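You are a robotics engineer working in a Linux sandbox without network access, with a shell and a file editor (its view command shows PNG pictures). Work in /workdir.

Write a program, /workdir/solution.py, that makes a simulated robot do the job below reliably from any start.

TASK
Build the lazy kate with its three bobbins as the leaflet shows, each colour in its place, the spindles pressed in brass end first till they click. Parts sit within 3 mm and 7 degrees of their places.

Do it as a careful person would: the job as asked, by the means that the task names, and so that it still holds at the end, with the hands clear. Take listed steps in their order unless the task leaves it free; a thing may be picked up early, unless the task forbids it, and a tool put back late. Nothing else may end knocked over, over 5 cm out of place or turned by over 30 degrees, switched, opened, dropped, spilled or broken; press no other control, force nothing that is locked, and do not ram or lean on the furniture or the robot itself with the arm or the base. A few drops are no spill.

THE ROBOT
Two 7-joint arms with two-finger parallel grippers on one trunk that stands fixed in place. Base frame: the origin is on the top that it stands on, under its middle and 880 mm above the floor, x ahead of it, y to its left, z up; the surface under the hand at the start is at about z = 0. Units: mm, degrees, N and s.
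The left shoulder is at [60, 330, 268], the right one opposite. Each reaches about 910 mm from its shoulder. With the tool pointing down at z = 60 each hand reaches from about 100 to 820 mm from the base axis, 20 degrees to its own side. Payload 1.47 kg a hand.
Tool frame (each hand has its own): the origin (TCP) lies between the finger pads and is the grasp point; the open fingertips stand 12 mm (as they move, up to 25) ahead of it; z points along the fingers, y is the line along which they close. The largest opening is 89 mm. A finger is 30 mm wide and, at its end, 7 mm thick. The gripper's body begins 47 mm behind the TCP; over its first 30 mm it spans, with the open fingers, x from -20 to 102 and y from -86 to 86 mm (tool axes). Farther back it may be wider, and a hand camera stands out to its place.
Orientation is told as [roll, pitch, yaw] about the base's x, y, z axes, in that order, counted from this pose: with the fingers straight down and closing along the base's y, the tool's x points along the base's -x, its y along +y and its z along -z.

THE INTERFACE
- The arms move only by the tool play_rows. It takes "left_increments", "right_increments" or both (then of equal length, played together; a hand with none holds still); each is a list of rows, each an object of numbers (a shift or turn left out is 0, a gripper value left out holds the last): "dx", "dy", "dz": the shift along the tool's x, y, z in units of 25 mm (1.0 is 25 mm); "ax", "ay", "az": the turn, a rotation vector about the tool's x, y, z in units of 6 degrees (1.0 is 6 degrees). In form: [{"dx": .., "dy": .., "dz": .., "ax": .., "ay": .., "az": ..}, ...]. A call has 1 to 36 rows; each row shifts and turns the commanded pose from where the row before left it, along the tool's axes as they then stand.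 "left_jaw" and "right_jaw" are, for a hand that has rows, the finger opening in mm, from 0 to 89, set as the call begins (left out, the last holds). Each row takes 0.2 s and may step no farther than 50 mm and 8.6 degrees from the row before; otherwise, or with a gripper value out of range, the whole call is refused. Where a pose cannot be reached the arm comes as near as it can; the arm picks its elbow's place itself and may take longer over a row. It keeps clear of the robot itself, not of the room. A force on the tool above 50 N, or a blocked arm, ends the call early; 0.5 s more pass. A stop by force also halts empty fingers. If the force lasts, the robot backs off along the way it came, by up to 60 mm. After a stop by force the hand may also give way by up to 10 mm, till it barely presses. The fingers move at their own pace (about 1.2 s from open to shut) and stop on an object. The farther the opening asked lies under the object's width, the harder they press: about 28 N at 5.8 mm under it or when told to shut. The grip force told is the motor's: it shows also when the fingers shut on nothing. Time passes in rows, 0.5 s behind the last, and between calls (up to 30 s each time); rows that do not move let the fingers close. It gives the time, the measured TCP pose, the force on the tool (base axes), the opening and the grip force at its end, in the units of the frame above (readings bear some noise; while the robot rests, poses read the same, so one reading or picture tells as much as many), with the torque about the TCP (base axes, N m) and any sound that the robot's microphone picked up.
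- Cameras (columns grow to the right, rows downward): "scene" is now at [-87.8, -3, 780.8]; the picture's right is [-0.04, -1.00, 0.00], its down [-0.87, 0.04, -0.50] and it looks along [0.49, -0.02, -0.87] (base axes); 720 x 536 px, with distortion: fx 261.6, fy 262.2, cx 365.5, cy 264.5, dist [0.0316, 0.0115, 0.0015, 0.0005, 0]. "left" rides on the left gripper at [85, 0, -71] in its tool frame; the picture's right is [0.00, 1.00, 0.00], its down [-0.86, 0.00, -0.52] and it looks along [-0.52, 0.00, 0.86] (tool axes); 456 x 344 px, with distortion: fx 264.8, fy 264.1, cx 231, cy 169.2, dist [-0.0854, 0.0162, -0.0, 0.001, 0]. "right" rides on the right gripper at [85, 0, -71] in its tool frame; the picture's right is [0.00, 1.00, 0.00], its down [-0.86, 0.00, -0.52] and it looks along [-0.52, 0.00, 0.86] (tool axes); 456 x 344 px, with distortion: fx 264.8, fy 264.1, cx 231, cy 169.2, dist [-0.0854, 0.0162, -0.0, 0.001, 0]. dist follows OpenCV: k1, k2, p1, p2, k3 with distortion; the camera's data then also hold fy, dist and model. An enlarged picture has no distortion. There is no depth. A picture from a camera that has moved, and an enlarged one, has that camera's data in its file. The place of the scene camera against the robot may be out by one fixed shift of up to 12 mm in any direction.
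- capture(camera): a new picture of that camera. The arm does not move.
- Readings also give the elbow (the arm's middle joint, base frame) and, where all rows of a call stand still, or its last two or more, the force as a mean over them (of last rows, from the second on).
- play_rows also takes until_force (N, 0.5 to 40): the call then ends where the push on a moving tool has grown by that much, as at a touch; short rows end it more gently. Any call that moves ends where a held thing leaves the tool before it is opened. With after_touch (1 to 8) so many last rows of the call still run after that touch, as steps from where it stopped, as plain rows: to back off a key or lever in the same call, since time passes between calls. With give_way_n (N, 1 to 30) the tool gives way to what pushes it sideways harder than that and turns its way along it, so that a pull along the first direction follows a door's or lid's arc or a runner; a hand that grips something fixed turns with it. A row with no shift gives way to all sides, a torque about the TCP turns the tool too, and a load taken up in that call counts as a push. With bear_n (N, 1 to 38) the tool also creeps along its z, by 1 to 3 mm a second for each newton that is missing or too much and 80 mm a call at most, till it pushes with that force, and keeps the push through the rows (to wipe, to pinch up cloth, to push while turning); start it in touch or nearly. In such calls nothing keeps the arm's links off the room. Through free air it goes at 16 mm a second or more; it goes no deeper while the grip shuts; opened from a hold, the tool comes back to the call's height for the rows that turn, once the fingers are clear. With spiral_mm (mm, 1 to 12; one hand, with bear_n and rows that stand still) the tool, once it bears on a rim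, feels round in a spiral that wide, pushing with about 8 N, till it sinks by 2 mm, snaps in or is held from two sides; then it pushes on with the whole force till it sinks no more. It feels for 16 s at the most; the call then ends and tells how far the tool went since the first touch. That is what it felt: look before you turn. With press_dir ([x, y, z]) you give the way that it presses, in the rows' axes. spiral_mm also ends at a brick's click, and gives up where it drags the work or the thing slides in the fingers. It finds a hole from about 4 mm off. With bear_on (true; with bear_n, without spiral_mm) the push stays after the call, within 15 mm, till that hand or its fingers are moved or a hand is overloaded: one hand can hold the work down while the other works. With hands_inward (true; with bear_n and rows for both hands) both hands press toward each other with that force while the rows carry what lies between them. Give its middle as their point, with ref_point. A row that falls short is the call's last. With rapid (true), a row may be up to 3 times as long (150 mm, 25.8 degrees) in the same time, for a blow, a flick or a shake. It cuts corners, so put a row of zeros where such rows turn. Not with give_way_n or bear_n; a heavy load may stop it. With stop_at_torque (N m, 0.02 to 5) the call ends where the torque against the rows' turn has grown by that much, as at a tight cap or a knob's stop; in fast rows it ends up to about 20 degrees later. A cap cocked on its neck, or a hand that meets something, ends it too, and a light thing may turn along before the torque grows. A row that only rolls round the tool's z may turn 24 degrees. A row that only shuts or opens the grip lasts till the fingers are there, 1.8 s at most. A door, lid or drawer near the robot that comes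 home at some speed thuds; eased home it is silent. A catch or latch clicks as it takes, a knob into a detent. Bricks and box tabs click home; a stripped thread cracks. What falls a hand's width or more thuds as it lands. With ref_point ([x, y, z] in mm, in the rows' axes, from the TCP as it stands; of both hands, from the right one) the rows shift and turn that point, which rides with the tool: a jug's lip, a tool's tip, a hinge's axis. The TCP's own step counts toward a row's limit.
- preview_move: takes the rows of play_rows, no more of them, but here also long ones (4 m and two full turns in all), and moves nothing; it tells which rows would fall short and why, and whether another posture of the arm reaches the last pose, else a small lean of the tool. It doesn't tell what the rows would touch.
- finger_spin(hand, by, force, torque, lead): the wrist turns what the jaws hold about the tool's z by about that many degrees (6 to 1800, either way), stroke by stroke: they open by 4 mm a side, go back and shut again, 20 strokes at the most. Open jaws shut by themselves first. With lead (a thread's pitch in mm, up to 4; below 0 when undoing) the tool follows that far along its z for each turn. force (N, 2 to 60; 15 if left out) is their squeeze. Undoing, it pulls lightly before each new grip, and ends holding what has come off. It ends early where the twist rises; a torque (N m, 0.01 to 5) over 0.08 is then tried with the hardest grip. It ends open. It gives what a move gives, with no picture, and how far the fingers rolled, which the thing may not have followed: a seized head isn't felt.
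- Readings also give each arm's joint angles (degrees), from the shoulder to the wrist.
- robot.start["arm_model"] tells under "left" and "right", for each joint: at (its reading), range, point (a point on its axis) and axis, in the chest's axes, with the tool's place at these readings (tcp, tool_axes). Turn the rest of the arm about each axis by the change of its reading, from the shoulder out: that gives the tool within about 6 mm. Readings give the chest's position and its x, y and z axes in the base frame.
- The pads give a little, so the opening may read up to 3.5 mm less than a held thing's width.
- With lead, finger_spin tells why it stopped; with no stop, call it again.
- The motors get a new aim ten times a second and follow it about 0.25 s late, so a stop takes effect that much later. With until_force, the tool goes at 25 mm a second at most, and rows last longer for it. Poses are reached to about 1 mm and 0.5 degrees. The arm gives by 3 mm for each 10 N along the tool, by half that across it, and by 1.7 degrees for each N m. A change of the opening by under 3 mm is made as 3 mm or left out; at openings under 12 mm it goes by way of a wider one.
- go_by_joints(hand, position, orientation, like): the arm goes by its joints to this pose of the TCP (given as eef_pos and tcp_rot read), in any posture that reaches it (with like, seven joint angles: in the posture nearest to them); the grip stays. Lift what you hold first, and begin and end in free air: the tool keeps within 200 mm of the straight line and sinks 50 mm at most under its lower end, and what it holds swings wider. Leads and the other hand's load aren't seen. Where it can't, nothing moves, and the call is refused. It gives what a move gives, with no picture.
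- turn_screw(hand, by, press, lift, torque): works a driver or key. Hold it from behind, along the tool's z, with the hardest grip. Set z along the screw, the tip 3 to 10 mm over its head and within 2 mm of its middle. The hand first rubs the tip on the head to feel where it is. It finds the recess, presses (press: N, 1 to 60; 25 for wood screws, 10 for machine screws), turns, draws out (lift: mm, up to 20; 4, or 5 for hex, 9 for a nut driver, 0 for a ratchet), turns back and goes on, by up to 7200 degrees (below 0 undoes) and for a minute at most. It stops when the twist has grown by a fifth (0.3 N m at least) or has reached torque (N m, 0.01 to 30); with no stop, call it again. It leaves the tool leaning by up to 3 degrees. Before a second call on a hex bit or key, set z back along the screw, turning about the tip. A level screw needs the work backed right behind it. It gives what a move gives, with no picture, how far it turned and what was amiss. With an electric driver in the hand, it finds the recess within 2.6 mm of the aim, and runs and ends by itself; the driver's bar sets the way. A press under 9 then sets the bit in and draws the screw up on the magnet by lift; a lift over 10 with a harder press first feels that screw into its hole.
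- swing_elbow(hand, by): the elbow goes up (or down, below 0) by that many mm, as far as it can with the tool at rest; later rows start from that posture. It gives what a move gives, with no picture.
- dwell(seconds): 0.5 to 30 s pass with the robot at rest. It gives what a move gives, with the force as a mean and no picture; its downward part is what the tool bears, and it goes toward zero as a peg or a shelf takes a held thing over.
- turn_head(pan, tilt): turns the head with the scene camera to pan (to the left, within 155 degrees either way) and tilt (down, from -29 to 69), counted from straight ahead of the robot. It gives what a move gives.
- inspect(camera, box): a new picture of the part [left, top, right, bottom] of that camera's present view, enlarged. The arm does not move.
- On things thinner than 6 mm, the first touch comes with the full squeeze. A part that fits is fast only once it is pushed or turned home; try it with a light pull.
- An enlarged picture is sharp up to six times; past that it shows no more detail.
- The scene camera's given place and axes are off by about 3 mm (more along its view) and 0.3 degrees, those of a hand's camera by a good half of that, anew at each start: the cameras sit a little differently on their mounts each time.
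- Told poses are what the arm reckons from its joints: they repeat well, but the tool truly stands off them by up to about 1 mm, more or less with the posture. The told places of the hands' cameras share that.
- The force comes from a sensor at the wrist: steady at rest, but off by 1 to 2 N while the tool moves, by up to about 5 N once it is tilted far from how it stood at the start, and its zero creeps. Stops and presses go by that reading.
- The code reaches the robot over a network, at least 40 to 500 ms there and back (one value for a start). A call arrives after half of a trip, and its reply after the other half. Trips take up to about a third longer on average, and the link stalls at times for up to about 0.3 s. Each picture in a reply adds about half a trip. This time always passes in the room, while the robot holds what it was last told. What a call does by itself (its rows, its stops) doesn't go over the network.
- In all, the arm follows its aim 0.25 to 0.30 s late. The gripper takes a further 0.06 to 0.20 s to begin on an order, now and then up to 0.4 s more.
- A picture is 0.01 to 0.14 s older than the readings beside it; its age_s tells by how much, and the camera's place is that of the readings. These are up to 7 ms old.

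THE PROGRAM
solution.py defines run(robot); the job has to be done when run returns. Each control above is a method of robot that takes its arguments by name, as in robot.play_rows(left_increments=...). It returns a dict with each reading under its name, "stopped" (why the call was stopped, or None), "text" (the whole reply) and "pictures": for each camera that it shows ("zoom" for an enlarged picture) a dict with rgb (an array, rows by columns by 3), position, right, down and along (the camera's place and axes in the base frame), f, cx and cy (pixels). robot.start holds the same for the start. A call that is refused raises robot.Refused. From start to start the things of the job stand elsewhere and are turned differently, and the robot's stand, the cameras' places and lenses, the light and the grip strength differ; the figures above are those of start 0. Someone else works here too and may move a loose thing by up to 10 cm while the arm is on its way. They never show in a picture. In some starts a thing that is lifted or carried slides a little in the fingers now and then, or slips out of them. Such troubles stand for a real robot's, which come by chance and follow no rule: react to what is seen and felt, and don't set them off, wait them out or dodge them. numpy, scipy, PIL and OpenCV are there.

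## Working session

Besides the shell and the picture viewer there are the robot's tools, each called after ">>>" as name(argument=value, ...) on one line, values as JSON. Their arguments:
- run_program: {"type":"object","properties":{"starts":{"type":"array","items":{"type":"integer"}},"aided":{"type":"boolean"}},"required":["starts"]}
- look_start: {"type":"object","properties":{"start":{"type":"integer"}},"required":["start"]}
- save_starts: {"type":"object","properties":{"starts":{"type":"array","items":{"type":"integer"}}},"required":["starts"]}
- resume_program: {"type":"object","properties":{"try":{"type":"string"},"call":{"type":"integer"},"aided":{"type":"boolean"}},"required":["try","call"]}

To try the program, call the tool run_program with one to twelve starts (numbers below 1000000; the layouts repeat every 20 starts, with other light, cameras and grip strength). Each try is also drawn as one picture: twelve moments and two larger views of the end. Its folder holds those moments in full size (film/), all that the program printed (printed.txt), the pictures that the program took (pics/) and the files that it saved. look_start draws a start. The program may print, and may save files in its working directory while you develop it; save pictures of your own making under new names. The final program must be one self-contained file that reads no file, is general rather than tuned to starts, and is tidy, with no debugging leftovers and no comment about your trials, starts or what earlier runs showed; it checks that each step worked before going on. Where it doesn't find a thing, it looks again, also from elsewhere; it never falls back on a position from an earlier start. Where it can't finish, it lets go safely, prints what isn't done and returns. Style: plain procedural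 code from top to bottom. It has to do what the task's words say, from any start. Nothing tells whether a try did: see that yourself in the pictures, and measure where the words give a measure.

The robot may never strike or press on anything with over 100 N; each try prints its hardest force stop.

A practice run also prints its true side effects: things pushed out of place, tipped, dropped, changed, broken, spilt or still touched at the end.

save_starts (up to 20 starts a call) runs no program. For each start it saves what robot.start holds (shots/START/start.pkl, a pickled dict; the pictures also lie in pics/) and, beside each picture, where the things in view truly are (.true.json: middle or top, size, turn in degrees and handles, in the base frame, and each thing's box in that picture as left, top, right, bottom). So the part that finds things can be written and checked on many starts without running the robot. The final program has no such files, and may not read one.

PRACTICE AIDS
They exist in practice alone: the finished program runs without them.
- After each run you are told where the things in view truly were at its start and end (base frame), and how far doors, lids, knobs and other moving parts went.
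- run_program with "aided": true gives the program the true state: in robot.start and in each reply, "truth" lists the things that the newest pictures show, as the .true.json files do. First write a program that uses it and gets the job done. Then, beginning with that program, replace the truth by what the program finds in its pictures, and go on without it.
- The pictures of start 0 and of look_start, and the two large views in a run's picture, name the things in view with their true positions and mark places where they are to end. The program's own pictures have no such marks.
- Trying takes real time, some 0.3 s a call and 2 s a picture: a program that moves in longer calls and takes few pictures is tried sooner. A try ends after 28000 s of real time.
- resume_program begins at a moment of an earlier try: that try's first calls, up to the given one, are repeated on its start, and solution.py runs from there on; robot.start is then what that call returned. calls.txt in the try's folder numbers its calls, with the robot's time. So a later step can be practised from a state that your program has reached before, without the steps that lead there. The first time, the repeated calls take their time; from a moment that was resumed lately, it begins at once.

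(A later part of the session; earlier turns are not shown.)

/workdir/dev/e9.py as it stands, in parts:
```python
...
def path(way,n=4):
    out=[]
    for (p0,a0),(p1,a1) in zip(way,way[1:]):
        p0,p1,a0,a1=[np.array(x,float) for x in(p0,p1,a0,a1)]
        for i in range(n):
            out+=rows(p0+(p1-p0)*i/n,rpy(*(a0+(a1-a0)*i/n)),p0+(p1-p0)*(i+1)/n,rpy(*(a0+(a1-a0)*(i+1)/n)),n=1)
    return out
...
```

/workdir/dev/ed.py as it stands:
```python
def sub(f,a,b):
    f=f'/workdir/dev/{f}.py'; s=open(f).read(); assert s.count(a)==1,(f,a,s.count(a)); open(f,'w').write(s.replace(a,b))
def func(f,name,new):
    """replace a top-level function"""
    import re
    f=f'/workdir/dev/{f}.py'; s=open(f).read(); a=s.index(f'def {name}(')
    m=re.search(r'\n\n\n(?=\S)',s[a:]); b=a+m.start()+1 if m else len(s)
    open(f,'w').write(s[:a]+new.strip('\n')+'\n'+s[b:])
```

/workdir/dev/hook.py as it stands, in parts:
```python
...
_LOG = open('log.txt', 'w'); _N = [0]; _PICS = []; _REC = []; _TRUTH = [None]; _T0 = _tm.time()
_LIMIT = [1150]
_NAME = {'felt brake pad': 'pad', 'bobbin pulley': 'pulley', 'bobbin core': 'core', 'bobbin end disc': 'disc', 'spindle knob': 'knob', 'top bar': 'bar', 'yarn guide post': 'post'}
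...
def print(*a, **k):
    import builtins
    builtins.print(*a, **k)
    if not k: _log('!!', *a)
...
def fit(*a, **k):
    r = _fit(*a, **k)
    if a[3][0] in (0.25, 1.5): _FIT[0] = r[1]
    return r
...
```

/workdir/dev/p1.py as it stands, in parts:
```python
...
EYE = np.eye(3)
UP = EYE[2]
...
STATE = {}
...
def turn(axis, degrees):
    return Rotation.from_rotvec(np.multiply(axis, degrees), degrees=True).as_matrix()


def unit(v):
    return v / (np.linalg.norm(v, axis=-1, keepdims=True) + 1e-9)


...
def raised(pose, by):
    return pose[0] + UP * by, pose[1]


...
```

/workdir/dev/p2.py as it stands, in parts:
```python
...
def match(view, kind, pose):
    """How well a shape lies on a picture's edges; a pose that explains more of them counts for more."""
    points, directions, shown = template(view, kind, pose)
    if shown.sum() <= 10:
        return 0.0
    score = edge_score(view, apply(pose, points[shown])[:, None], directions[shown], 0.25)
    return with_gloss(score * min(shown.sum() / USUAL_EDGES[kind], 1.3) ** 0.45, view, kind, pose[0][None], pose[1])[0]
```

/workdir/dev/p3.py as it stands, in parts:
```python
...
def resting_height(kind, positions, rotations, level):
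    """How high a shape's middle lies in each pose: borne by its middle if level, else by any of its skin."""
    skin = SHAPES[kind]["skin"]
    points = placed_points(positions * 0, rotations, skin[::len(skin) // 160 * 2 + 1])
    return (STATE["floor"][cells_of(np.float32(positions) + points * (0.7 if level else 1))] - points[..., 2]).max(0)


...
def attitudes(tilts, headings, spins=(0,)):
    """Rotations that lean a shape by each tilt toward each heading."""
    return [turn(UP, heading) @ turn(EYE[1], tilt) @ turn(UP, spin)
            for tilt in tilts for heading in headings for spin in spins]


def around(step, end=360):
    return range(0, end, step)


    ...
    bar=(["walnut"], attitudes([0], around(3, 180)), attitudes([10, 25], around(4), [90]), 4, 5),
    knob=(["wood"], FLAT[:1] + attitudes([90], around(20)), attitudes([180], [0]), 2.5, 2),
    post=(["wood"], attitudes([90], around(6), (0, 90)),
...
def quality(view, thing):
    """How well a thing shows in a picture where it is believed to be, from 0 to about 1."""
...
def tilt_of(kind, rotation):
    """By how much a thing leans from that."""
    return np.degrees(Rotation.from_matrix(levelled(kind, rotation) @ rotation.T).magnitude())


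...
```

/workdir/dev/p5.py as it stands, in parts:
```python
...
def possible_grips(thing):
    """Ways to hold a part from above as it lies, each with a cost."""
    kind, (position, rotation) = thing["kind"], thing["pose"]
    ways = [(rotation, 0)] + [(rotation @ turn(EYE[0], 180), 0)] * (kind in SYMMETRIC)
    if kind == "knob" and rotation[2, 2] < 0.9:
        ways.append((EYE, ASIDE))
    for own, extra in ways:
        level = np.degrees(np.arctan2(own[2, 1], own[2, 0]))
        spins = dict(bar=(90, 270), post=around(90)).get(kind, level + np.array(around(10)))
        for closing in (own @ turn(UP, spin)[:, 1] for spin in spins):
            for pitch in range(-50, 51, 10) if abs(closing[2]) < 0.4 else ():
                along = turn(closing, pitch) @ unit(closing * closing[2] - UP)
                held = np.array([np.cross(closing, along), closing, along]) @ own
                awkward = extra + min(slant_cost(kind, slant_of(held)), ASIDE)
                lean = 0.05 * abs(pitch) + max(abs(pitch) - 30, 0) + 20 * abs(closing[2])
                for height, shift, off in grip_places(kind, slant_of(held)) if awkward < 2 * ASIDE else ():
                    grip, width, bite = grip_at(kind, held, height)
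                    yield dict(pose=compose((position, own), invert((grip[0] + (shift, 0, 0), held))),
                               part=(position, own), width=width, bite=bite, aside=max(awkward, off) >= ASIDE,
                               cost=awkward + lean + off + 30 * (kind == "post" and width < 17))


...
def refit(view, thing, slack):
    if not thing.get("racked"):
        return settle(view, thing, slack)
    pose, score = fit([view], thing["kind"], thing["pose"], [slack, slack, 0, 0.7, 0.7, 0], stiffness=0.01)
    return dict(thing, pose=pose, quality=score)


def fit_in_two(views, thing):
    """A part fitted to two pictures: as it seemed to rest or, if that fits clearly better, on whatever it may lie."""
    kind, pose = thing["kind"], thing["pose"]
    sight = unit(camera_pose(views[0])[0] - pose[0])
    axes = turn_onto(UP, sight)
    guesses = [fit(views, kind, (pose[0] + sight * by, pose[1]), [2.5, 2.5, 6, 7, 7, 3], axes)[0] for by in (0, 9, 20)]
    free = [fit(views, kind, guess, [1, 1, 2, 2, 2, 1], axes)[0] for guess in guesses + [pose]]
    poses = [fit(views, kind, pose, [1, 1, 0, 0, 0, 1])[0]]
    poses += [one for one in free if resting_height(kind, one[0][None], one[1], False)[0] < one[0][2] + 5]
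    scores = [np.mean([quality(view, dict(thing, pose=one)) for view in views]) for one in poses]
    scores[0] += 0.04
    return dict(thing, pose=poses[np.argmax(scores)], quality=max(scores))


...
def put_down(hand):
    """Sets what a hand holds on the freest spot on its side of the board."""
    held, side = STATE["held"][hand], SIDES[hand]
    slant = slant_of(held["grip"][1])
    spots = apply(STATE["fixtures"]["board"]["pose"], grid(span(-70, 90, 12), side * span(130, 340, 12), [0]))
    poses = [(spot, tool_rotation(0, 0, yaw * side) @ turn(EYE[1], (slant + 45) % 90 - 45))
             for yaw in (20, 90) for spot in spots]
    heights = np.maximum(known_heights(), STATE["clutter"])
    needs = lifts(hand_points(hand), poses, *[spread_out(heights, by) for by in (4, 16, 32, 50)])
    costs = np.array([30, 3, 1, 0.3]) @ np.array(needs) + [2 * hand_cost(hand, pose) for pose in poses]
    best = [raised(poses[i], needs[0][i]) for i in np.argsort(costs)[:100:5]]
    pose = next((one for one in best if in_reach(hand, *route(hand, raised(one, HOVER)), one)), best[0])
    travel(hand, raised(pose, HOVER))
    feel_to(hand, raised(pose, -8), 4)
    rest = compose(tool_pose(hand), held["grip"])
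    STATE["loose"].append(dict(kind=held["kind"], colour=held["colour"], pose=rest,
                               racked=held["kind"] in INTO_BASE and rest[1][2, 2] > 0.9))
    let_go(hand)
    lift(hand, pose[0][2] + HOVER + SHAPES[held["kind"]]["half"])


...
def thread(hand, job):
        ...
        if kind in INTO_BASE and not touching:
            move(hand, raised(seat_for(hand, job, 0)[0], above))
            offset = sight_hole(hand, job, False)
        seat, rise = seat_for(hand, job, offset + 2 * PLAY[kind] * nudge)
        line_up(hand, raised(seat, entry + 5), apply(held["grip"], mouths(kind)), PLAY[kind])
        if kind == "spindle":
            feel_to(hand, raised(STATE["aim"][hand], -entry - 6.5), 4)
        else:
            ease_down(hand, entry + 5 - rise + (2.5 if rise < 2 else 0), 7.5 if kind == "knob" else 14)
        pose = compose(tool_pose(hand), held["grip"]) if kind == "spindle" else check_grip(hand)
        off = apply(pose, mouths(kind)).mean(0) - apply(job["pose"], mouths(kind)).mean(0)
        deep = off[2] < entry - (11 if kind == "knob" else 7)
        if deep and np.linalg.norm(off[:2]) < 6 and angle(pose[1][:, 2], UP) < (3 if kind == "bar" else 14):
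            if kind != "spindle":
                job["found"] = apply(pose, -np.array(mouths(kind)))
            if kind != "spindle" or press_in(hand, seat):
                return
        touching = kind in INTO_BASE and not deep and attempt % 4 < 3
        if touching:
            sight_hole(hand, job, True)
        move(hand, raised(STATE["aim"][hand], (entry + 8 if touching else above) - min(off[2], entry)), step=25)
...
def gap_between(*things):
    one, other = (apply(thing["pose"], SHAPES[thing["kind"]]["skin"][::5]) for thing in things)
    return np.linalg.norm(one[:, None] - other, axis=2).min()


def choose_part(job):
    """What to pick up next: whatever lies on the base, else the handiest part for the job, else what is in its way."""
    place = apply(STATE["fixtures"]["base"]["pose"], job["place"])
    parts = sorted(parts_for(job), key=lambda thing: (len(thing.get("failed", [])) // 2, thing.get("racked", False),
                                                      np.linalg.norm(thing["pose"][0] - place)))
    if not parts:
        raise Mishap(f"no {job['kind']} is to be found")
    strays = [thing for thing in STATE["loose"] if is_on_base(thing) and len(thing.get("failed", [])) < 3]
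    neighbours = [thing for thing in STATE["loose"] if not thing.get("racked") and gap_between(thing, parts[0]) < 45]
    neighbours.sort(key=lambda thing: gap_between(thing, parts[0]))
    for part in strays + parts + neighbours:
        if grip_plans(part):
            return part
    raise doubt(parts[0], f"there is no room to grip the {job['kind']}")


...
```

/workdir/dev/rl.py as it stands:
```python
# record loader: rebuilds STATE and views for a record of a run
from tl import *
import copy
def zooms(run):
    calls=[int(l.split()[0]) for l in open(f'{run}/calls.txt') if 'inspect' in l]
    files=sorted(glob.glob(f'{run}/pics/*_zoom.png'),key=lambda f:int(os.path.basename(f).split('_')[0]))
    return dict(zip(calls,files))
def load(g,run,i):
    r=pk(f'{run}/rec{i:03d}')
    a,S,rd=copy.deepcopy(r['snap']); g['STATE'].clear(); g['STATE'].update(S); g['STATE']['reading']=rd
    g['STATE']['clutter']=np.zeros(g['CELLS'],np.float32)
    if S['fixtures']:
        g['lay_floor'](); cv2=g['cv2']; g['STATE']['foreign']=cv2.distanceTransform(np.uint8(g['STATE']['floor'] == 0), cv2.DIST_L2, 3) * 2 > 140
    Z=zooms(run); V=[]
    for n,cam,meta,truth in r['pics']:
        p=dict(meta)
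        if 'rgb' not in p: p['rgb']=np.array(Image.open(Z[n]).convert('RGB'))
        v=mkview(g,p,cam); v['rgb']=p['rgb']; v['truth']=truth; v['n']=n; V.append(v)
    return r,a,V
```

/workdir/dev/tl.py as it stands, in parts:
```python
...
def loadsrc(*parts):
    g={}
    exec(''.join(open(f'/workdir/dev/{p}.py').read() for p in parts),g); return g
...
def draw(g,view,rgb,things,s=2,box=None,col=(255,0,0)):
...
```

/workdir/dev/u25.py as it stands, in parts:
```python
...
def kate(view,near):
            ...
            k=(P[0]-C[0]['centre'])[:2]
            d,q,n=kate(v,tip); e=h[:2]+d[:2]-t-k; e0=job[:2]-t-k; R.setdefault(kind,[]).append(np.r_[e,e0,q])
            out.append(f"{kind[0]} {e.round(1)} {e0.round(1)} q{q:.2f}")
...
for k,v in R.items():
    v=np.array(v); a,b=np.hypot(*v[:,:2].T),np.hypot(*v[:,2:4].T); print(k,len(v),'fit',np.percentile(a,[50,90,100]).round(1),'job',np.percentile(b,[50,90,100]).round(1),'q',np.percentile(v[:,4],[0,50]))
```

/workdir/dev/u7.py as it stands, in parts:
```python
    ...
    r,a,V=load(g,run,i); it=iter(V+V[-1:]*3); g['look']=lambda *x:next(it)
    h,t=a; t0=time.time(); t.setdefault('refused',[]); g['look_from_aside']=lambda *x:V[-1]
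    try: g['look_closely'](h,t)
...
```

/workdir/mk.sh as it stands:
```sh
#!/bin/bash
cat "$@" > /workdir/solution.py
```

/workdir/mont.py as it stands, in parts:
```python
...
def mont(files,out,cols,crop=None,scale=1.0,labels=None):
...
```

```bash
cd /workdir/dev; python3 - <<'E'
s=open('u25.py').read()
s=s.replace("d,q,n=kate(v,tip);","p0=(np.r_[job[:2],137.0],EYE); s1,q=fit([v],'disc',p0,[1.5,1.5,0,0,0,0],stiffness=float(os.environ['ST'])); d=s1[0]-h;")
s=s.replace("print(k,len(v),","c=np.hypot(*((v[:,:2]+v[:,2:4])/2).T); print('mean',np.percentile(c,[50,90,97]).round(1),k,len(v),").replace('[50,90,100]','[50,90,97]')
open('u26.py','w').write(s)
E
ST=0.01 V=1 python3 u26.py '02[04]*' knob > /tmp/o1 & ST=0.04 python3 u26.py '02[04]*' knob > /tmp/o2; wait; cat /tmp/o1 /tmp/o2; cd ..;  awk '/check_grip\[51\]/{f=1} f' runs/026_start223/log.txt | grep -E "^(!!|=== JOB|check_grip|seen_height|inject|straighten|push_down|survey|look_cl)" | cut -c1-150 | sed 's/ (0\.[0-9]s)//; s/ tilt 0.0 q=0.00//' | head -30; grep -E "look_closely\[(3[5-9]|5[0-1])\]|survey\[(35|37|49)\]" runs/026_start223/log.txt | sed 's/.*; knob/knob/' | cut -c1-200
```

```text
140 k [0.5 0.8] [-0.1 -1.3] q0.14 | k [0.5 0.7] [-0.  -1.9] q0.16 | k [1.4 1.9] [ 0.6 -1.3] q0.15
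147 k [-0.3  1.2] [-1.4  2. ] q0.12 | k [0.1 0.6] [-0.9  1.7] q0.14 | k [0.1 1.1] [-0.6 -2. ] q0.15
150 k [0.1 1.4] [-1. -1.] q0.18 | k [ 0.6 -1.5] [-0.7  0. ] q0.15 | k [-0.  -0.6] [-1.3  0.3] q0.13
155 k [ 0.7 -0.9] [0.2 1.1] q0.18 | k [ 0.  -0.3] [-0.7  0.4] q0.17 | k [ 1.4 -0.3] [ 0.6 -0.2] q0.04
201 k [0.3 0.9] [ 0.2 -0.8] q0.15 | k [ 0.7 -0.4] [0.4 0.3] q0.17 | k [-0.1 -0.8] [-0.7  0.1] q0.15
204 k [1.7 2.7] [1.2 1.5] q0.16 | k [ 1.1 -1.1] [ 0.3 -0.1] q0.12 | k [-0.3 -1.3] [-0.3 -1.3] q0.00
205 k [ 1.1 -0.6] [0.6 0.3] q0.14 | k [ 0.4 -0.9] [-0.2  0.4] q0.16 | k [0.5 0.2] [ 0.1 -1.3] q0.13
206 k [0.7 1.2] [-0.5 -0.5] q0.11 | k [ 0.  -1.3] [-1.4 -1.6] q0.13 | k [0.9 1.9] [-0.7 -1.3] q0.17
211 k [0.8 0.8] [ 0.1 -0.7] q0.16 | k [ 1.3 -1. ] [ 0.3 -0.5] q0.08 | k [ 0.9 -0.7] [ 0.4 -0.3] q0.14
212 k [-0.6  0.4] [-0.7 -1.1] q0.15 | k [ 0.9 -2.4] [-0.1 -0.9] q0.14 | k [ 0.7 -2.6] [ 0.8 -1.2] q0.02
213 k [ 0.6 -0.8] [-1.  -0.5] q0.14 | k [0.5 1.1] [-0.5 -1.4] q0.18 | k [-0.  -0.5] [-0.7  0.1] q0.15
214 k [0.8 0.6] [ 0.1 -0.4] q0.13 | k [-3.8 38.5] [-6.9 40.3] q0.04
216 k [0.7 0.3] [-0.2 -0.6] q0.15 | k [ 1.1 -0.6] [ 0.5 -0.3] q0.12 | k [-0.1 -0.1] [-0.1  0.7] q0.15
217 k [-0.4  0.5] [-1.4  1.9] q0.10 | k [ 0.7 -1.1] [-0.9  0.3] q0.16 | k [ 0.  -0.3] [-0.5  1.6] q0.15
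218 k [1.  0.5] [ 0.6 -0.5] q0.15 | k [0.8 1.1] [ 0.4 -0.4] q0.14 | k [-0.3 -0.6] [-0.2  0.2] q0.17
219 k [ 0.7 -1. ] [-0.2 -0.4] q0.18 | k [ 0.5 -1.1] [ 0.1 -0.2] q0.13 | k [ 0.9 -0.7] [0.2 0. ] q0.14
mean [0.7 1.6 2.3] knob 47 fit [1.1 2.2 3. ] job [0.9 2.  2.4] q [0.   0.15]
mean [0.7 1.7 2.3] knob 47 fit [1.1 1.6 2.8] job [0.9 2.  2.4] q [0.   0.14]
check_grip[51] #311: knob  [ 264.8 -169.8  203.5] tilt 0.2 q=0.26 | err [-0.2  0.2  0.5] true tilt 1 grip [ 7.7 -0.4 14.7] up [56.5 -0. ]
check_grip[52] #315: knob  [ 265.1 -169.8  184. ] tilt 0.4 q=0.27 | err [-0.9  0.2  1. ] true tilt 1 grip [ 7.9 -0.2 14.6] up [56.5 -0. ]
check_grip[53] #317: knob  [ 265.3 -169.8  203. ] tilt 0.3 q=0.24 | err [-0.7  0.2  1. ] true tilt 1 grip [ 8.1 -0.2 14.8] up [56.5 -0. ]
check_grip[54] #321: knob  [ 264.9 -169.9  183.8] tilt 0.5 q=0.29 | err [-0.1  0.1  0.8] true tilt 1 grip [ 7.6 -0.2 14.7] up [56.5 -0. ]
check_grip[55] #323: knob  [ 265.  -169.9  203.1] tilt 0.4 q=0.26 | err [0.  0.1 1.1] true tilt 1 grip [ 7.7 -0.1 14.8] up [56.5 -0. ]
check_grip[56] #327: knob  [ 265.6 -169.3  189.3] tilt 0.4 q=0.28 | err [-0.4 -0.3  1.3] true tilt 1 grip [ 7.9 -0.1 14.9] up [56.5 -0. ]
check_grip[57] #329: knob  [ 266.1 -169.5  202.9] tilt 0.4 q=0.28 | err [ 0.1 -0.5  0.9] true tilt 1 grip [ 7.6 -0.  14.8] up [56.5 -0. ]
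check_grip[58] #333: knob  [ 265.3 -169.4  183.9] tilt 0.8 q=0.27 | err [-0.7 -0.4  0.9] true tilt 1 grip [ 7.8 -0.2 14.7] up [56.5 -0. ]
check_grip[59] #335: knob  [ 265.6 -168.9  200.4] tilt 0.2 q=0.27 | err [-0.4  0.1  0.4] true tilt 1 grip [ 7.8  0.2 14.8] up [56.5 -0. ]
check_grip[60] #339: knob  [ 264.3 -169.4  189.1] tilt 0.3 q=0.29 | err [-0.7 -0.4  1.1] true tilt 1 grip [ 7.9 -0.  14.5] up [56.5 -0. ]
check_grip[61] #341: knob  [ 264.2 -169.5  204. ] tilt 0.3 q=0.28 | err [-0.8 -0.5  1. ] true tilt 1 grip [ 7.7 -0.  14.7] up [56.5 -0. ]
check_grip[62] #345: knob  [ 264.3 -171.7  191. ] tilt 0.8 q=0.30 | err [-0.7 -0.7  1. ] true tilt 1 grip [ 8.1  0.2 14.6] up [56.5 -0. ]
check_grip[63] #347: knob  [ 264.3 -171.6  203.4] tilt 0.7 q=0.23 | err [-0.7 -0.6  0.4] true tilt 1 grip [ 8.1 -0.3 14.7] up [56.5 -0. ]
check_grip[64] #351: knob  [ 262.4 -173.1  192.3] tilt 0.5 q=0.24 | err [-0.6 -0.1  0.3] true tilt 1 grip [ 8.  -0.2 14.7] up [56.5 -0. ]
check_grip[65] #353: knob  [ 262.2 -173.1  204.6] tilt 0.5 q=0.27 | err [-0.8 -0.1  0.6] true tilt 1 grip [ 7.9 -0.  14.7] up [56.5 -0. ]
check_grip[66] #357: knob  [ 261.4 -167.5  192.3] tilt 0.5 q=0.29 | err [-0.6 -0.5  0.3] true tilt 1 grip [ 7.7 -0.1 14.8] up [56.5 -0. ]
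check_grip[67] #359: knob  [ 261.6 -167.6  204.2] tilt 0.4 q=0.27 | err [-0.4 -0.6  0.2] true tilt 1 grip [ 8.3  0.1 14.9] up [56.5 -0. ]
check_grip[68] #363: knob  [ 267.  -173.2  192.3] tilt 0.7 q=0.27 | err [ 0.  -0.2  0.3] true tilt 1 grip [ 8.1 -0.1 14.7] up [56.5 -0. ]
check_grip[69] #365: knob  [ 266.8 -173.   204.1] tilt 0.7 q=0.27 | err [-0.2  0.   0.1] true tilt 1 grip [ 8.2  0.1 14.7] up [56.5 -0. ]
check_grip[70] #369: knob  [ 265.7 -168.8  190.1] tilt 1.0 q=0.26 | err [-0.3 -0.8  1.1] true tilt 1 grip [ 7.9 -0.2 14.5] up [56.5 -0. ]
!! the knob doesn't go in
survey[71] #378: base [244.9 -84.9  25. ] missing [] odd core orange [525.8  23.9  10.9] tilt 90.0 q=0.67 | err [-1.2 -0.1  0.9] true tilt 90; 
look_closely[72] #383: knob  [ 317.6 -349.7   23.9] tilt 90.1 q=0.75 | err [-0.4  0.3  0.9] true tilt 89
check_grip[73] #391: knob  [ 265.3 -170.1  203.9] tilt 0.3 q=0.11 | err [-0.7 -0.1  0.9] true tilt 1 grip [-1.7  0.2 17.4] up [56.4  0. ]
check_grip[74] #395: knob  [ 265.2 -169.8  174.3] tilt 0.5 q=0.13 | err [0.2 0.2 0.3] true tilt 1 grip [-2.1 -0.1 17.4] up [56.4  0. ]
seen_height[75] #400: 1.7161463052090653 knob  [ 264.7 -169.9  173.5] | err [-0.3 -0.9 -0.5] true tilt 0
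!! The lazy kate is built.
survey[35] #217 (1.1s): base [244.9 -84.9  25. ] missing [] odd core orange [525.8  23.9  10.9] tilt 90.0 q=0.67 | err [-1.2 -0.1  0.9] true tilt 90
look_closely[36] #222 (0.6s): knob  [ 154.2 -141.5   11.9] tilt 90.0 q=0.56 | err [ 1.2 -0.5 -2.1] true tilt 145
knob  [ 290.3 -370.3   24. ] tilt 0.2 q=0.00 | err [ 1.3  0.7 -2. ] true tilt 145
look_closely[38] #241 (0.3s): knob  [ 289.4 -372.    23.9] tilt 90.0 q=0.47 | err [ 0.4 -1.  -2.1] true tilt 145
look_closely[39] #244 (0.3s): knob  [ 288.6 -371.7   23.9] tilt 90.0 q=0.53 | err [-0.4 -0.7 -2.1] true tilt 145
survey[49] #293 (0.9s): base [244.9 -84.9  25. ] missing [('knob', None)] odd core orange [525.8  23.9  10.9] tilt 90.0 q=0.67 | err [-1.2 -0.1  0.9] true tilt 90
look_closely[50] #303 (0.2s): knob  [ 346.9 -208.1   23.9] tilt 90.0 q=0.73 | err [-0.1 -0.1  0.9] true tilt 89
```

```bash
cd /workdir; awk '/=== JOB bar/{f=1} f' runs/026_start229/log.txt | head -24 | cut -c1-260; echo; awk '/=== JOB bar/{f=1} f' runs/026_start223/log.txt | head -16 | cut -c1-200;  cat dev/u3.py | head -20
```

```text
=== JOB bar None [265.4  64.8 155. ] t=165.6 wall=330
   #102 t=168.0 r n=5 p=[264.7 -20.3 294.5] r=[0.3, 0.7, -59.7] F=[0.2, -0.1, -0.2] w=19.7 
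   #103 t=170.7 go_by_joints 
first_in_reach[14] #101 (0.0s): left [425.  116.9  37.9] lean,yaw [ 0.  0. -0.] 85 cost -9.7 open 40 rise None
   #105 t=174.4 l n=13 p=[424.7 117.  120.1] r=[0.0, -0.3, 84.9] F=[0.2, 0.2, -0.5] w=40.3 
   #107 t=176.8 l n=3 p=[474.4 112.9 120.2] r=[0.0, -0.2, 84.9] F=[0.3, 0.1, -0.3] w=40.3 
look_closely[14] #105 (1.4s): bar  [424.9 117.7  15.5] tilt 5.4 q=0.65 | err [-0.1  0.7 -1.5] true tilt 0
first_in_reach[15] #108 (0.0s): None
!! no hand finds room at the bar and reaches it
   #109 t=181.2 l n=13 p=[474.7 112.2 295.5] r=[-0.1, -0.2, 84.8] F=[0.3, 0.2, -0.3] w=40.3 
   #110 t=184.0 go_by_joints 
survey[15] #110 (0.8s): base [245.4  64.8  25. ] missing [] odd pulley orange [395.3 511.4  17.6] tilt 22.1 q=0.47 | err [ 0.3 -0.6 -0.4] true tilt 22; pulley teal [344.9 353.4  32.7] tilt 36.1 q=0.44 | err [-7.1 -6.6 12.7] true tilt 0
first_in_reach[16] #113 (0.0s): left [365.2  99.9  37.6] lean,yaw [ 0.  0. -0.] 51 cost -9.7 open 48 rise None
   #115 t=190.8 l n=14 p=[365.3  99.9 120.1] r=[0.1, -0.1, 51.3] F=[0.1, 0.3, -0.2] w=48.5 
look_closely[16] #115 (0.2s): pad  [365.2 100.   16. ] tilt 0.0 q=0.67 | err [ 0.2 -0.   0. ] true tilt 0
first_in_reach[17] #116 (0.0s): left [365.2 100.   37.6] lean,yaw [ 0.  0. -0.] 57 cost -19.8 open 48 rise None
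   #118 t=193.2 l n=1 p=[365.2  99.8 119.9] r=[0.0, -0.1, 57.0] F=[-0.1, 0.3, 0.0] w=48.5 
   #119 t=198.0 l n=20 g p=[365.1  99.8  37.3] r=[0.0, -0.1, 56.9] F=[0.0, 0.2, -0.2] w=48.5 
   #120 t=200.1 l n=1 p=[365.   99.9  37.4] r=[0.0, -0.1, 56.9] F=[0.0, 0.2, 0.0] w=28.1 
   #121 t=202.1 l n=6 p=[365.2 100.4 119.8] r=[0.0, -0.1, 56.9] F=[-0.1, 0.3, -0.5] w=28.1 
!! a pad was in the way and is laid aside
   #123 t=204.8 l n=7 p=[364.  217.8 119.4] r=[-0.2, -0.4, 89.8] F=[0.2, 0.3, -0.1] w=28.1 
   #124 t=209.6 l n=21 g p=[363.9 218.   37.4] r=[-0.2, -0.3, 89.8] F=[0.0, 0.5, 0.7] w=28.1 stopped in row 20 (left hand): the force on the tool changed by as muc
   #125 t=211.0 l n=1 p=[363.9 218.   37.3] r=[-0.2, -0.3, 89.8] F=[0.0, 0.6, 0.0] w=40.3 

=== JOB bar None [264.9 -85.  155. ] t=159.1 wall=340
first_in_reach[15] #101 (0.0s): right [434.4 -65.1  37.9] lean,yaw [ 0. -0.  0.] -90 cost -14.7 open 40 rise None
   #103 t=163.1 r n=13 p=[434.1 -65.2 119.4] r=[-0.1, -0.3, -90.0] F=[-0.2, 0.1, 0.1] w=39.7 
look_closely[15] #103 (0.6s): bar  [434.6 -65.2  17. ] tilt 0.0 q=0.64 | err [-0.4 -0.2  0. ] true tilt 0
first_in_reach[16] #104 (0.0s): right [434.6 -65.2  37.9] lean,yaw [-0. -0.  0.] -90 cost -20.2 open 40 rise None
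   #106 t=165.0 r n=1 p=[434.  -65.1 119.7] r=[0.0, -0.3, -90.0] F=[-0.2, 0.0, -0.1] w=39.7 
   #107 t=169.6 r n=20 g p=[434.5 -65.6  46. ] r=[-0.1, -0.2, -89.9] F=[-0.5, -0.2, 0.9] w=39.9 stopped in row 19 (right hand): the force on the tool changed by as mu
   #108 t=170.5 r n=1 p=[434.5 -65.4  47.2] r=[0.0, -0.2, -90.0] F=[-0.1, 0.0, -0.1] w=39.7 
   #109 t=171.4 r n=1 p=[434.4 -65.4  47.1] r=[0.0, -0.2, -90.0] F=[-0.1, 0.0, -0.1] w=39.7 
   #110 t=173.3 r n=6 p=[434.3 -65.8 120.7] r=[0.0, -0.2, -90.0] F=[-0.2, -0.2, -0.1] w=39.7 
!! the fingers didn't get the bar
   #111 t=176.6 r n=13 p=[434.2 -65.2 295.3] r=[0.0, -0.2, -90.0] F=[-0.2, -0.3, -0.1] w=39.7 
   #112 t=179.6 go_by_joints 
survey[16] #112 (1.7s): base [244.9 -84.9  25. ] missing [] odd core orange [525.8  23.9  10.9] tilt 90.0 q=0.67 | err [-1.2 -0.1  0.9] true tilt 90
first_in_reach[17] #115 (0.0s): right [416.3 -88.9  37.9] lean,yaw [-0.  0.  0.] -89 cost -9.5 open 40 rise None
   #117 t=185.8 r n=14 p=[417.6 -89.9 119.4] r=[-0.4, 0.0, -89.8] F=[-0.1, -0.1, -0.1] w=39.7 
# overlays of records: u3.py run idx...
from rl import *
g=loadsrc('p1','p2','p3','p4','p5')
ims=[];L=[]
for arg in sys.argv[1:]:
  run,idx=arg.split(':'); run=glob.glob(f'/workdir/runs/{run}')[0]
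  for i in map(int,idx.split(',')):
    r,a,V=load(g,run,i); S=g['STATE']
    if r['name'] in('check_grip','sight_hole'):
        h=a[0]; H=r['after'][1][h]; T=[dict(kind=H['kind'],pose=g['compose'](g['tool_pose'](h),H['grip']))]
    elif r['name']=='look_closely': T=[r['after'][0][1]]
    elif r['name']=='seen_height': T=[a[1]]
    else: T=r['after'][2]
    for v in V:
        ims.append(draw(g,v,v['rgb'],T,s=1)); L.append(f"{run[-3:]} {i} {r['name']} #{v['n']}")
mont(ims,'/workdir/m1.png',int(os.environ.get('C',3)),labels=L,scale=float(os.environ.get('S',1)))
```

```bash
cd /workdir/dev; cat > /tmp/e.py <<'E'
import sys; sys.path.insert(0,'/workdir/dev')
from ed import *
sub('p5','''        deep = off[2] < entry - (11 if kind == "knob" else 7)
''','''        deep = off[2] < entry - 7
''')
sub('p5','7.5 if kind == "knob" else 14','10 if kind == "knob" else 14')
sub('p5','''        for closing in (own @ turn(UP, spin)[:, 1] for spin in spins):
''','''        for across in (own @ turn(UP, spin)[:, 1] for spin in spins):
            closing = across if abs(across[2]) > 0.12 else unit(across * (1, 1, 0))
''')
sub('p5','''    poses = [fit(views, kind, pose, [1, 1, 0, 0, 0, 1])[0]]
    poses += [one for one in free if resting_height(kind, one[0][None], one[1], False)[0] < one[0][2] + 5]
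    scores = [np.mean([quality(view, dict(thing, pose=one)) for view in views]) for one in poses]
    scores[0] += 0.04
    return dict(thing, pose=poses[np.argmax(scores)], quality=max(scores))
''','''    poses = [fit(views, kind, pose, [1, 1, 0, 0, 0, 1])[0]] + free
    sunk = np.array([0] + [max(resting_height(kind, one[0][None], one[1], False)[0] - one[0][2], 0) for one in free])
    scores = np.array([np.mean([quality(view, dict(thing, pose=one)) for view in views]) for one in poses]) * (sunk < 5)
    scores[0] += 0.04
    best = scores.argmax()
    return dict(thing, pose=raised(poses[best], sunk[best]), quality=scores[best])
''')
sub('p5','''colour=held["colour"], pose=rest,
''','''colour=held["colour"], pose=rest, laid_aside=True,
''')
sub('p5','''    neighbours = [thing for thing in STATE["loose"] if not thing.get("racked") and gap_between(thing, parts[0]) < 45]
''','''    neighbours = [thing for thing in STATE["loose"]
                  if not thing.get("racked") and not thing.get("laid_aside") and gap_between(thing, parts[0]) < 45]
''')
sub('p3','''attitudes([90], around(20)), attitudes([180], [0]), 2.5, 2)''','''attitudes([90], around(20)) + attitudes([145], around(30)),
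          attitudes([180], [0]), 2.5, 2)''')
E
python3 /tmp/e.py; sed -i "s/g\['look_from_aside'\]=lambda \*x:V\[-1\]/g['look_from_aside']=lambda *x:V[-1]; g['move']=lambda *x,**k:0/" u7.py; python3 u7.py '026*229:14' '026*223:36,38,39,50,72' '026*228:' '024*205:' 2>&1 | cut -c1-120;
```

```text
229 14 bar [424.9 117.7  18.1] tilt 5 q 0.65 err [-0.1  0.7  1.1] 0 1.3
223 36 knob [ 152.6 -140.9   13.9] tilt 144 q 0.75 err [-0.4  0.1 -0.1] 145 0.8
223 38 knob [ 289.4 -372.    23.9] tilt 90 q 0.47 err [ 0.4 -1.  -2.1] 145 0.3
223 39 knob [ 288.8 -370.9   25.9] tilt 144 q 0.77 err [-0.2  0.1 -0.1] 145 0.8
223 50 knob [ 346.9 -208.1   23.9] tilt 90 q 0.73 err [-0.1 -0.1  0.9] 89 0.2
223 72 knob [ 317.6 -349.7   23.9] tilt 90 q 0.75 err [-0.4  0.3  0.9] 89 0.2
228 2 spindle [ 434.6 -195.3   94. ] tilt 0 q 0.51 err [0. 0. 0.] None 0.0
228 6 spindle [ 434.7 -240.2   94. ] tilt 0 q 0.49 err [0. 0. 0.] None 0.0
228 11 spindle [ 434.4 -284.8   94. ] tilt 0 q 0.43 err [0. 0. 0.] None 0.0
228 16 bar [434.7 -15.4  17. ] tilt 0 q 0.65 err [-0.3 -0.4  0. ] 0 0.6
228 20 knob [386.  220.7  25.5] tilt 0 q 0.71 err [ 0.   0.7 -0.5] 0 0.3
228 30 knob [ 452.2 -155.    25.5] tilt 0 q 0.61 err [-0.8 -0.  -0.5] 0 0.2
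228 34 knob [ 382.9 -363.8   25.5] tilt 0 q 0.76 err [-0.1  0.2 -0.5] 0 0.3
205 2 spindle [ 435.3 -194.9   94. ] tilt 0 q 0.44 err [0. 0. 0.] None 0.0
205 6 spindle [ 434.8 -239.2   94. ] tilt 1 q 0.44 err [0. 0. 0.] None 0.0
205 10 spindle [ 434.8 -284.1   94. ] tilt 1 q 0.4 err [0. 0. 0.] None 0.0
205 14 pad [365.5   0.1  16. ] tilt 0 q 0.57 err [0.5 0.1 0. ] 0 0.3
205 18 pad [365.3 -65.   16. ] tilt 0 q 0.59 err [0.3 0.  0. ] 0 0.3
205 22 pad [282.5 221.2  16. ] tilt 0 q 0.59 err [-0.5  0.2  0. ] 0 0.2
205 27 pad [283.4 221.1  16. ] tilt 0 q 0.59 err [-0.6  0.1  0. ] 0 0.2
205 31 pulley [354.6 243.2  20. ] tilt 0 q 0.58 err [-0.4  0.2  0. ] 0 0.3
205 35 pulley [422.8 325.6  20. ] tilt 0 q 0.54 err [-1.2 -0.4  0. ] 0 0.3
205 36 pulley [423.  326.1  20. ] tilt 0 q 0.55 err [-1.   0.1  0. ] 0 0.3
205 41 pulley [430.8 327.   20. ] tilt 0 q 0.55 err [-1.2 -0.   0. ] 0 0.3
205 45 pulley [346.4 157.2  20. ] tilt 0 q 0.57 err [-0.6  0.2  0. ] 0 0.3
205 49 core [298.5 401.2  52. ] tilt 0 q 0.6 err [-0.5  0.2  0. ] 0 0.4
205 53 core [364.7  51.   52. ] tilt 0 q 0.68 err [-0.3 -0.   0. ] 0 0.4
205 58 core [253.  244.8  52. ] tilt 0 q 0.68 err [-0.  -0.2  0. ] 0 0.5
205 62 core [415.4 247.4  52. ] tilt 0 q 0.64 err [-0.6  0.4  0. ] 0 0.4
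205 66 disc [ 299.5 -412.2   17.5] tilt 0 q 0.52 err [ 0.5 -0.2 -0.5] 0 0.4
205 70 disc [ 288.6 -313.1   17.5] tilt 0 q 0.48 err [ 0.6 -0.1 -0.5] 0 0.4
205 74 disc [ 355.6 -225.    17.5] tilt 0 q 0.52 err [ 0.6 -0.  -0.5] 0 0.4
205 79 disc [ 339.3 -205.7   17.5] tilt 0 q 0.54 err [ 0.3  0.3 -0.5] 0 0.3
205 83 bar [435.9 -15.2  18.5] tilt 6 q 0.65 err [ 0.9 -0.2  1.5] 0 1.4
205 87 knob [ 208.1 -197.2   25.5] tilt 0 q 0.65 err [ 0.1 -0.2 -0.5] 0 0.2
205 91 knob [ 255.5 -215.1   25.5] tilt 0 q 0.71 err [ 0.5 -0.1 -0.5] 0 0.2
205 95 knob [294.6 348.4  25.5] tilt 0 q 0.67 err [-0.4  0.4 -0.5] 0 0.2
205 100 knob [272.8 304.2  25.5] tilt 0 q 0.69 err [-0.2  0.2 -0.5] 0 0.2
205 105 knob [312.2 203.5  23.9] tilt 90 q 0.74 err [0.2 0.5 0.9] 89 0.3
205 110 knob [241.5 240.2  23.9] tilt 90 q 0.75 err [-0.5  0.2  0.9] 89 0.2
205 119 knob [ 305.2 -354.8   25.5] tilt 180 q 0.62 err [ 0.2  0.2 -0.5] 180 0.2
205 122 knob [ 287.2 -354.3   25.5] tilt 180 q 0.59 err [ 0.2 -0.3 -0.5] 180 0.3
```

```bash
cd /workdir/dev; python3 u15.py '024_start21[1-4]:1' > /tmp/o1 2>&1 & python3 u15.py '024_start21[6-9]:1' '026_start223:35,49' > /tmp/o2 2>&1; wait; cat /tmp/o1 /tmp/o2 | cut -c1-330
```

```text
211 1 37s [] pulley [360 110  32] t30/0 q0.56 e14
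212 1 43s [] knob [ 398 -189   24] t90/0 q0.34 e4
213 1 42s [] 
214 1 41s [] 
216 1 42s [] pulley [380 362  18] t22/21 q0.44 e2
217 1 45s [] 
218 1 41s [] 
219 1 39s [] core [400 470  11] t90/90 q0.40 e10; pulley [394 402  22] t24/23 q0.39 e10
223 35 1s [] knob [ 153 -139   14] t0/145 q0.57 e2
223 49 1s [('knob', None)] 
```

```bash
cd /workdir/dev; python3 u15.py '024_start212:1' | cut -c1-200; python3 - <<'E'
from rl import *
g=loadsrc('p1','p2','p3','p4','p5'); globals().update(g); ims=[]
for run,i,y,yaw in (('/workdir/runs/026_start229',14,117,85),('/workdir/runs/024_start205',83,-15,90)):
    r,a,V=load(g,run,i); t=a[1]; s=refit(V[0],t,4); print(len(V),s['pose'][0],s['quality'],tilt_of('bar',s['pose'][1]),[match(v,'bar',s['pose']) for v in V])
    for v in (V[0],V[-1]): ims.append(draw(g,v,v['rgb'],[s],s=1))
mont(ims,'/workdir/m1.png',2)
E
```

```text
212 1 13s [] knob [ 398 -189   24] t90/0 q0.34 e4
2 [425.02 116.76  17.  ] 0.6158857816942188 1.2871788686492765e-21 [np.float64(0.6158857816942188), np.float64(0.4829553348571731)]
2 [435.45 -15.28  17.  ] 0.6099789396999836 4.361784696521388e-13 [np.float64(0.6099789396999836), np.float64(0.5540786408475996)]
```

View /workdir/m1.png

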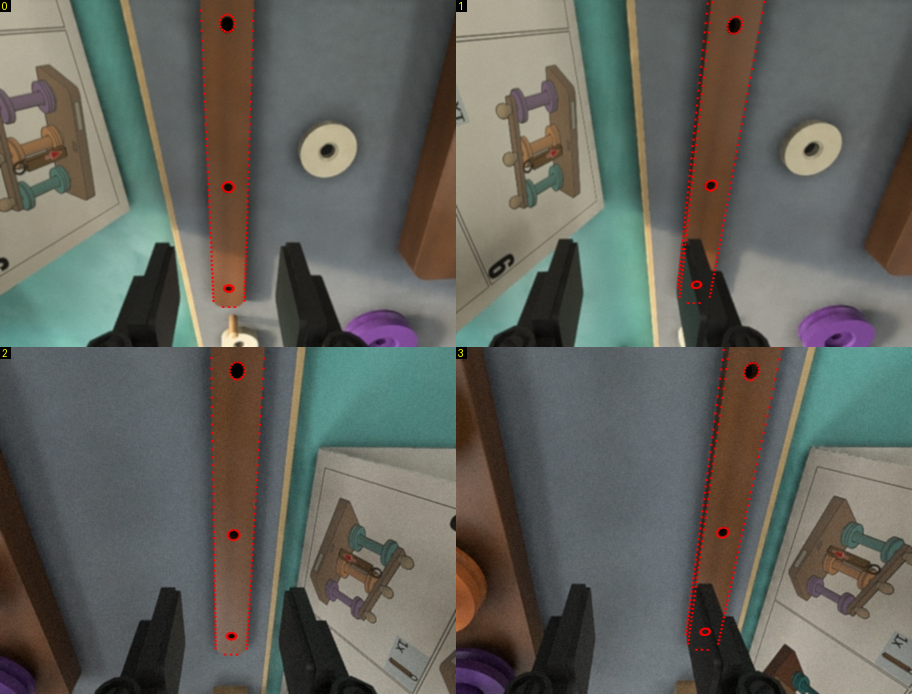

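```bash
cd /workdir; sed -i 's/_LIMIT = \[1150\]/_LIMIT = [1400]/' dev/hook.py; ./mk.sh dev/p[1-5].py dev/hook.py; python3 -c "import solution"; rm -f log.txt; mkdir -p bak/r027; cp dev/p[1-5].py bak/r027/
```

```text
(no output)
```

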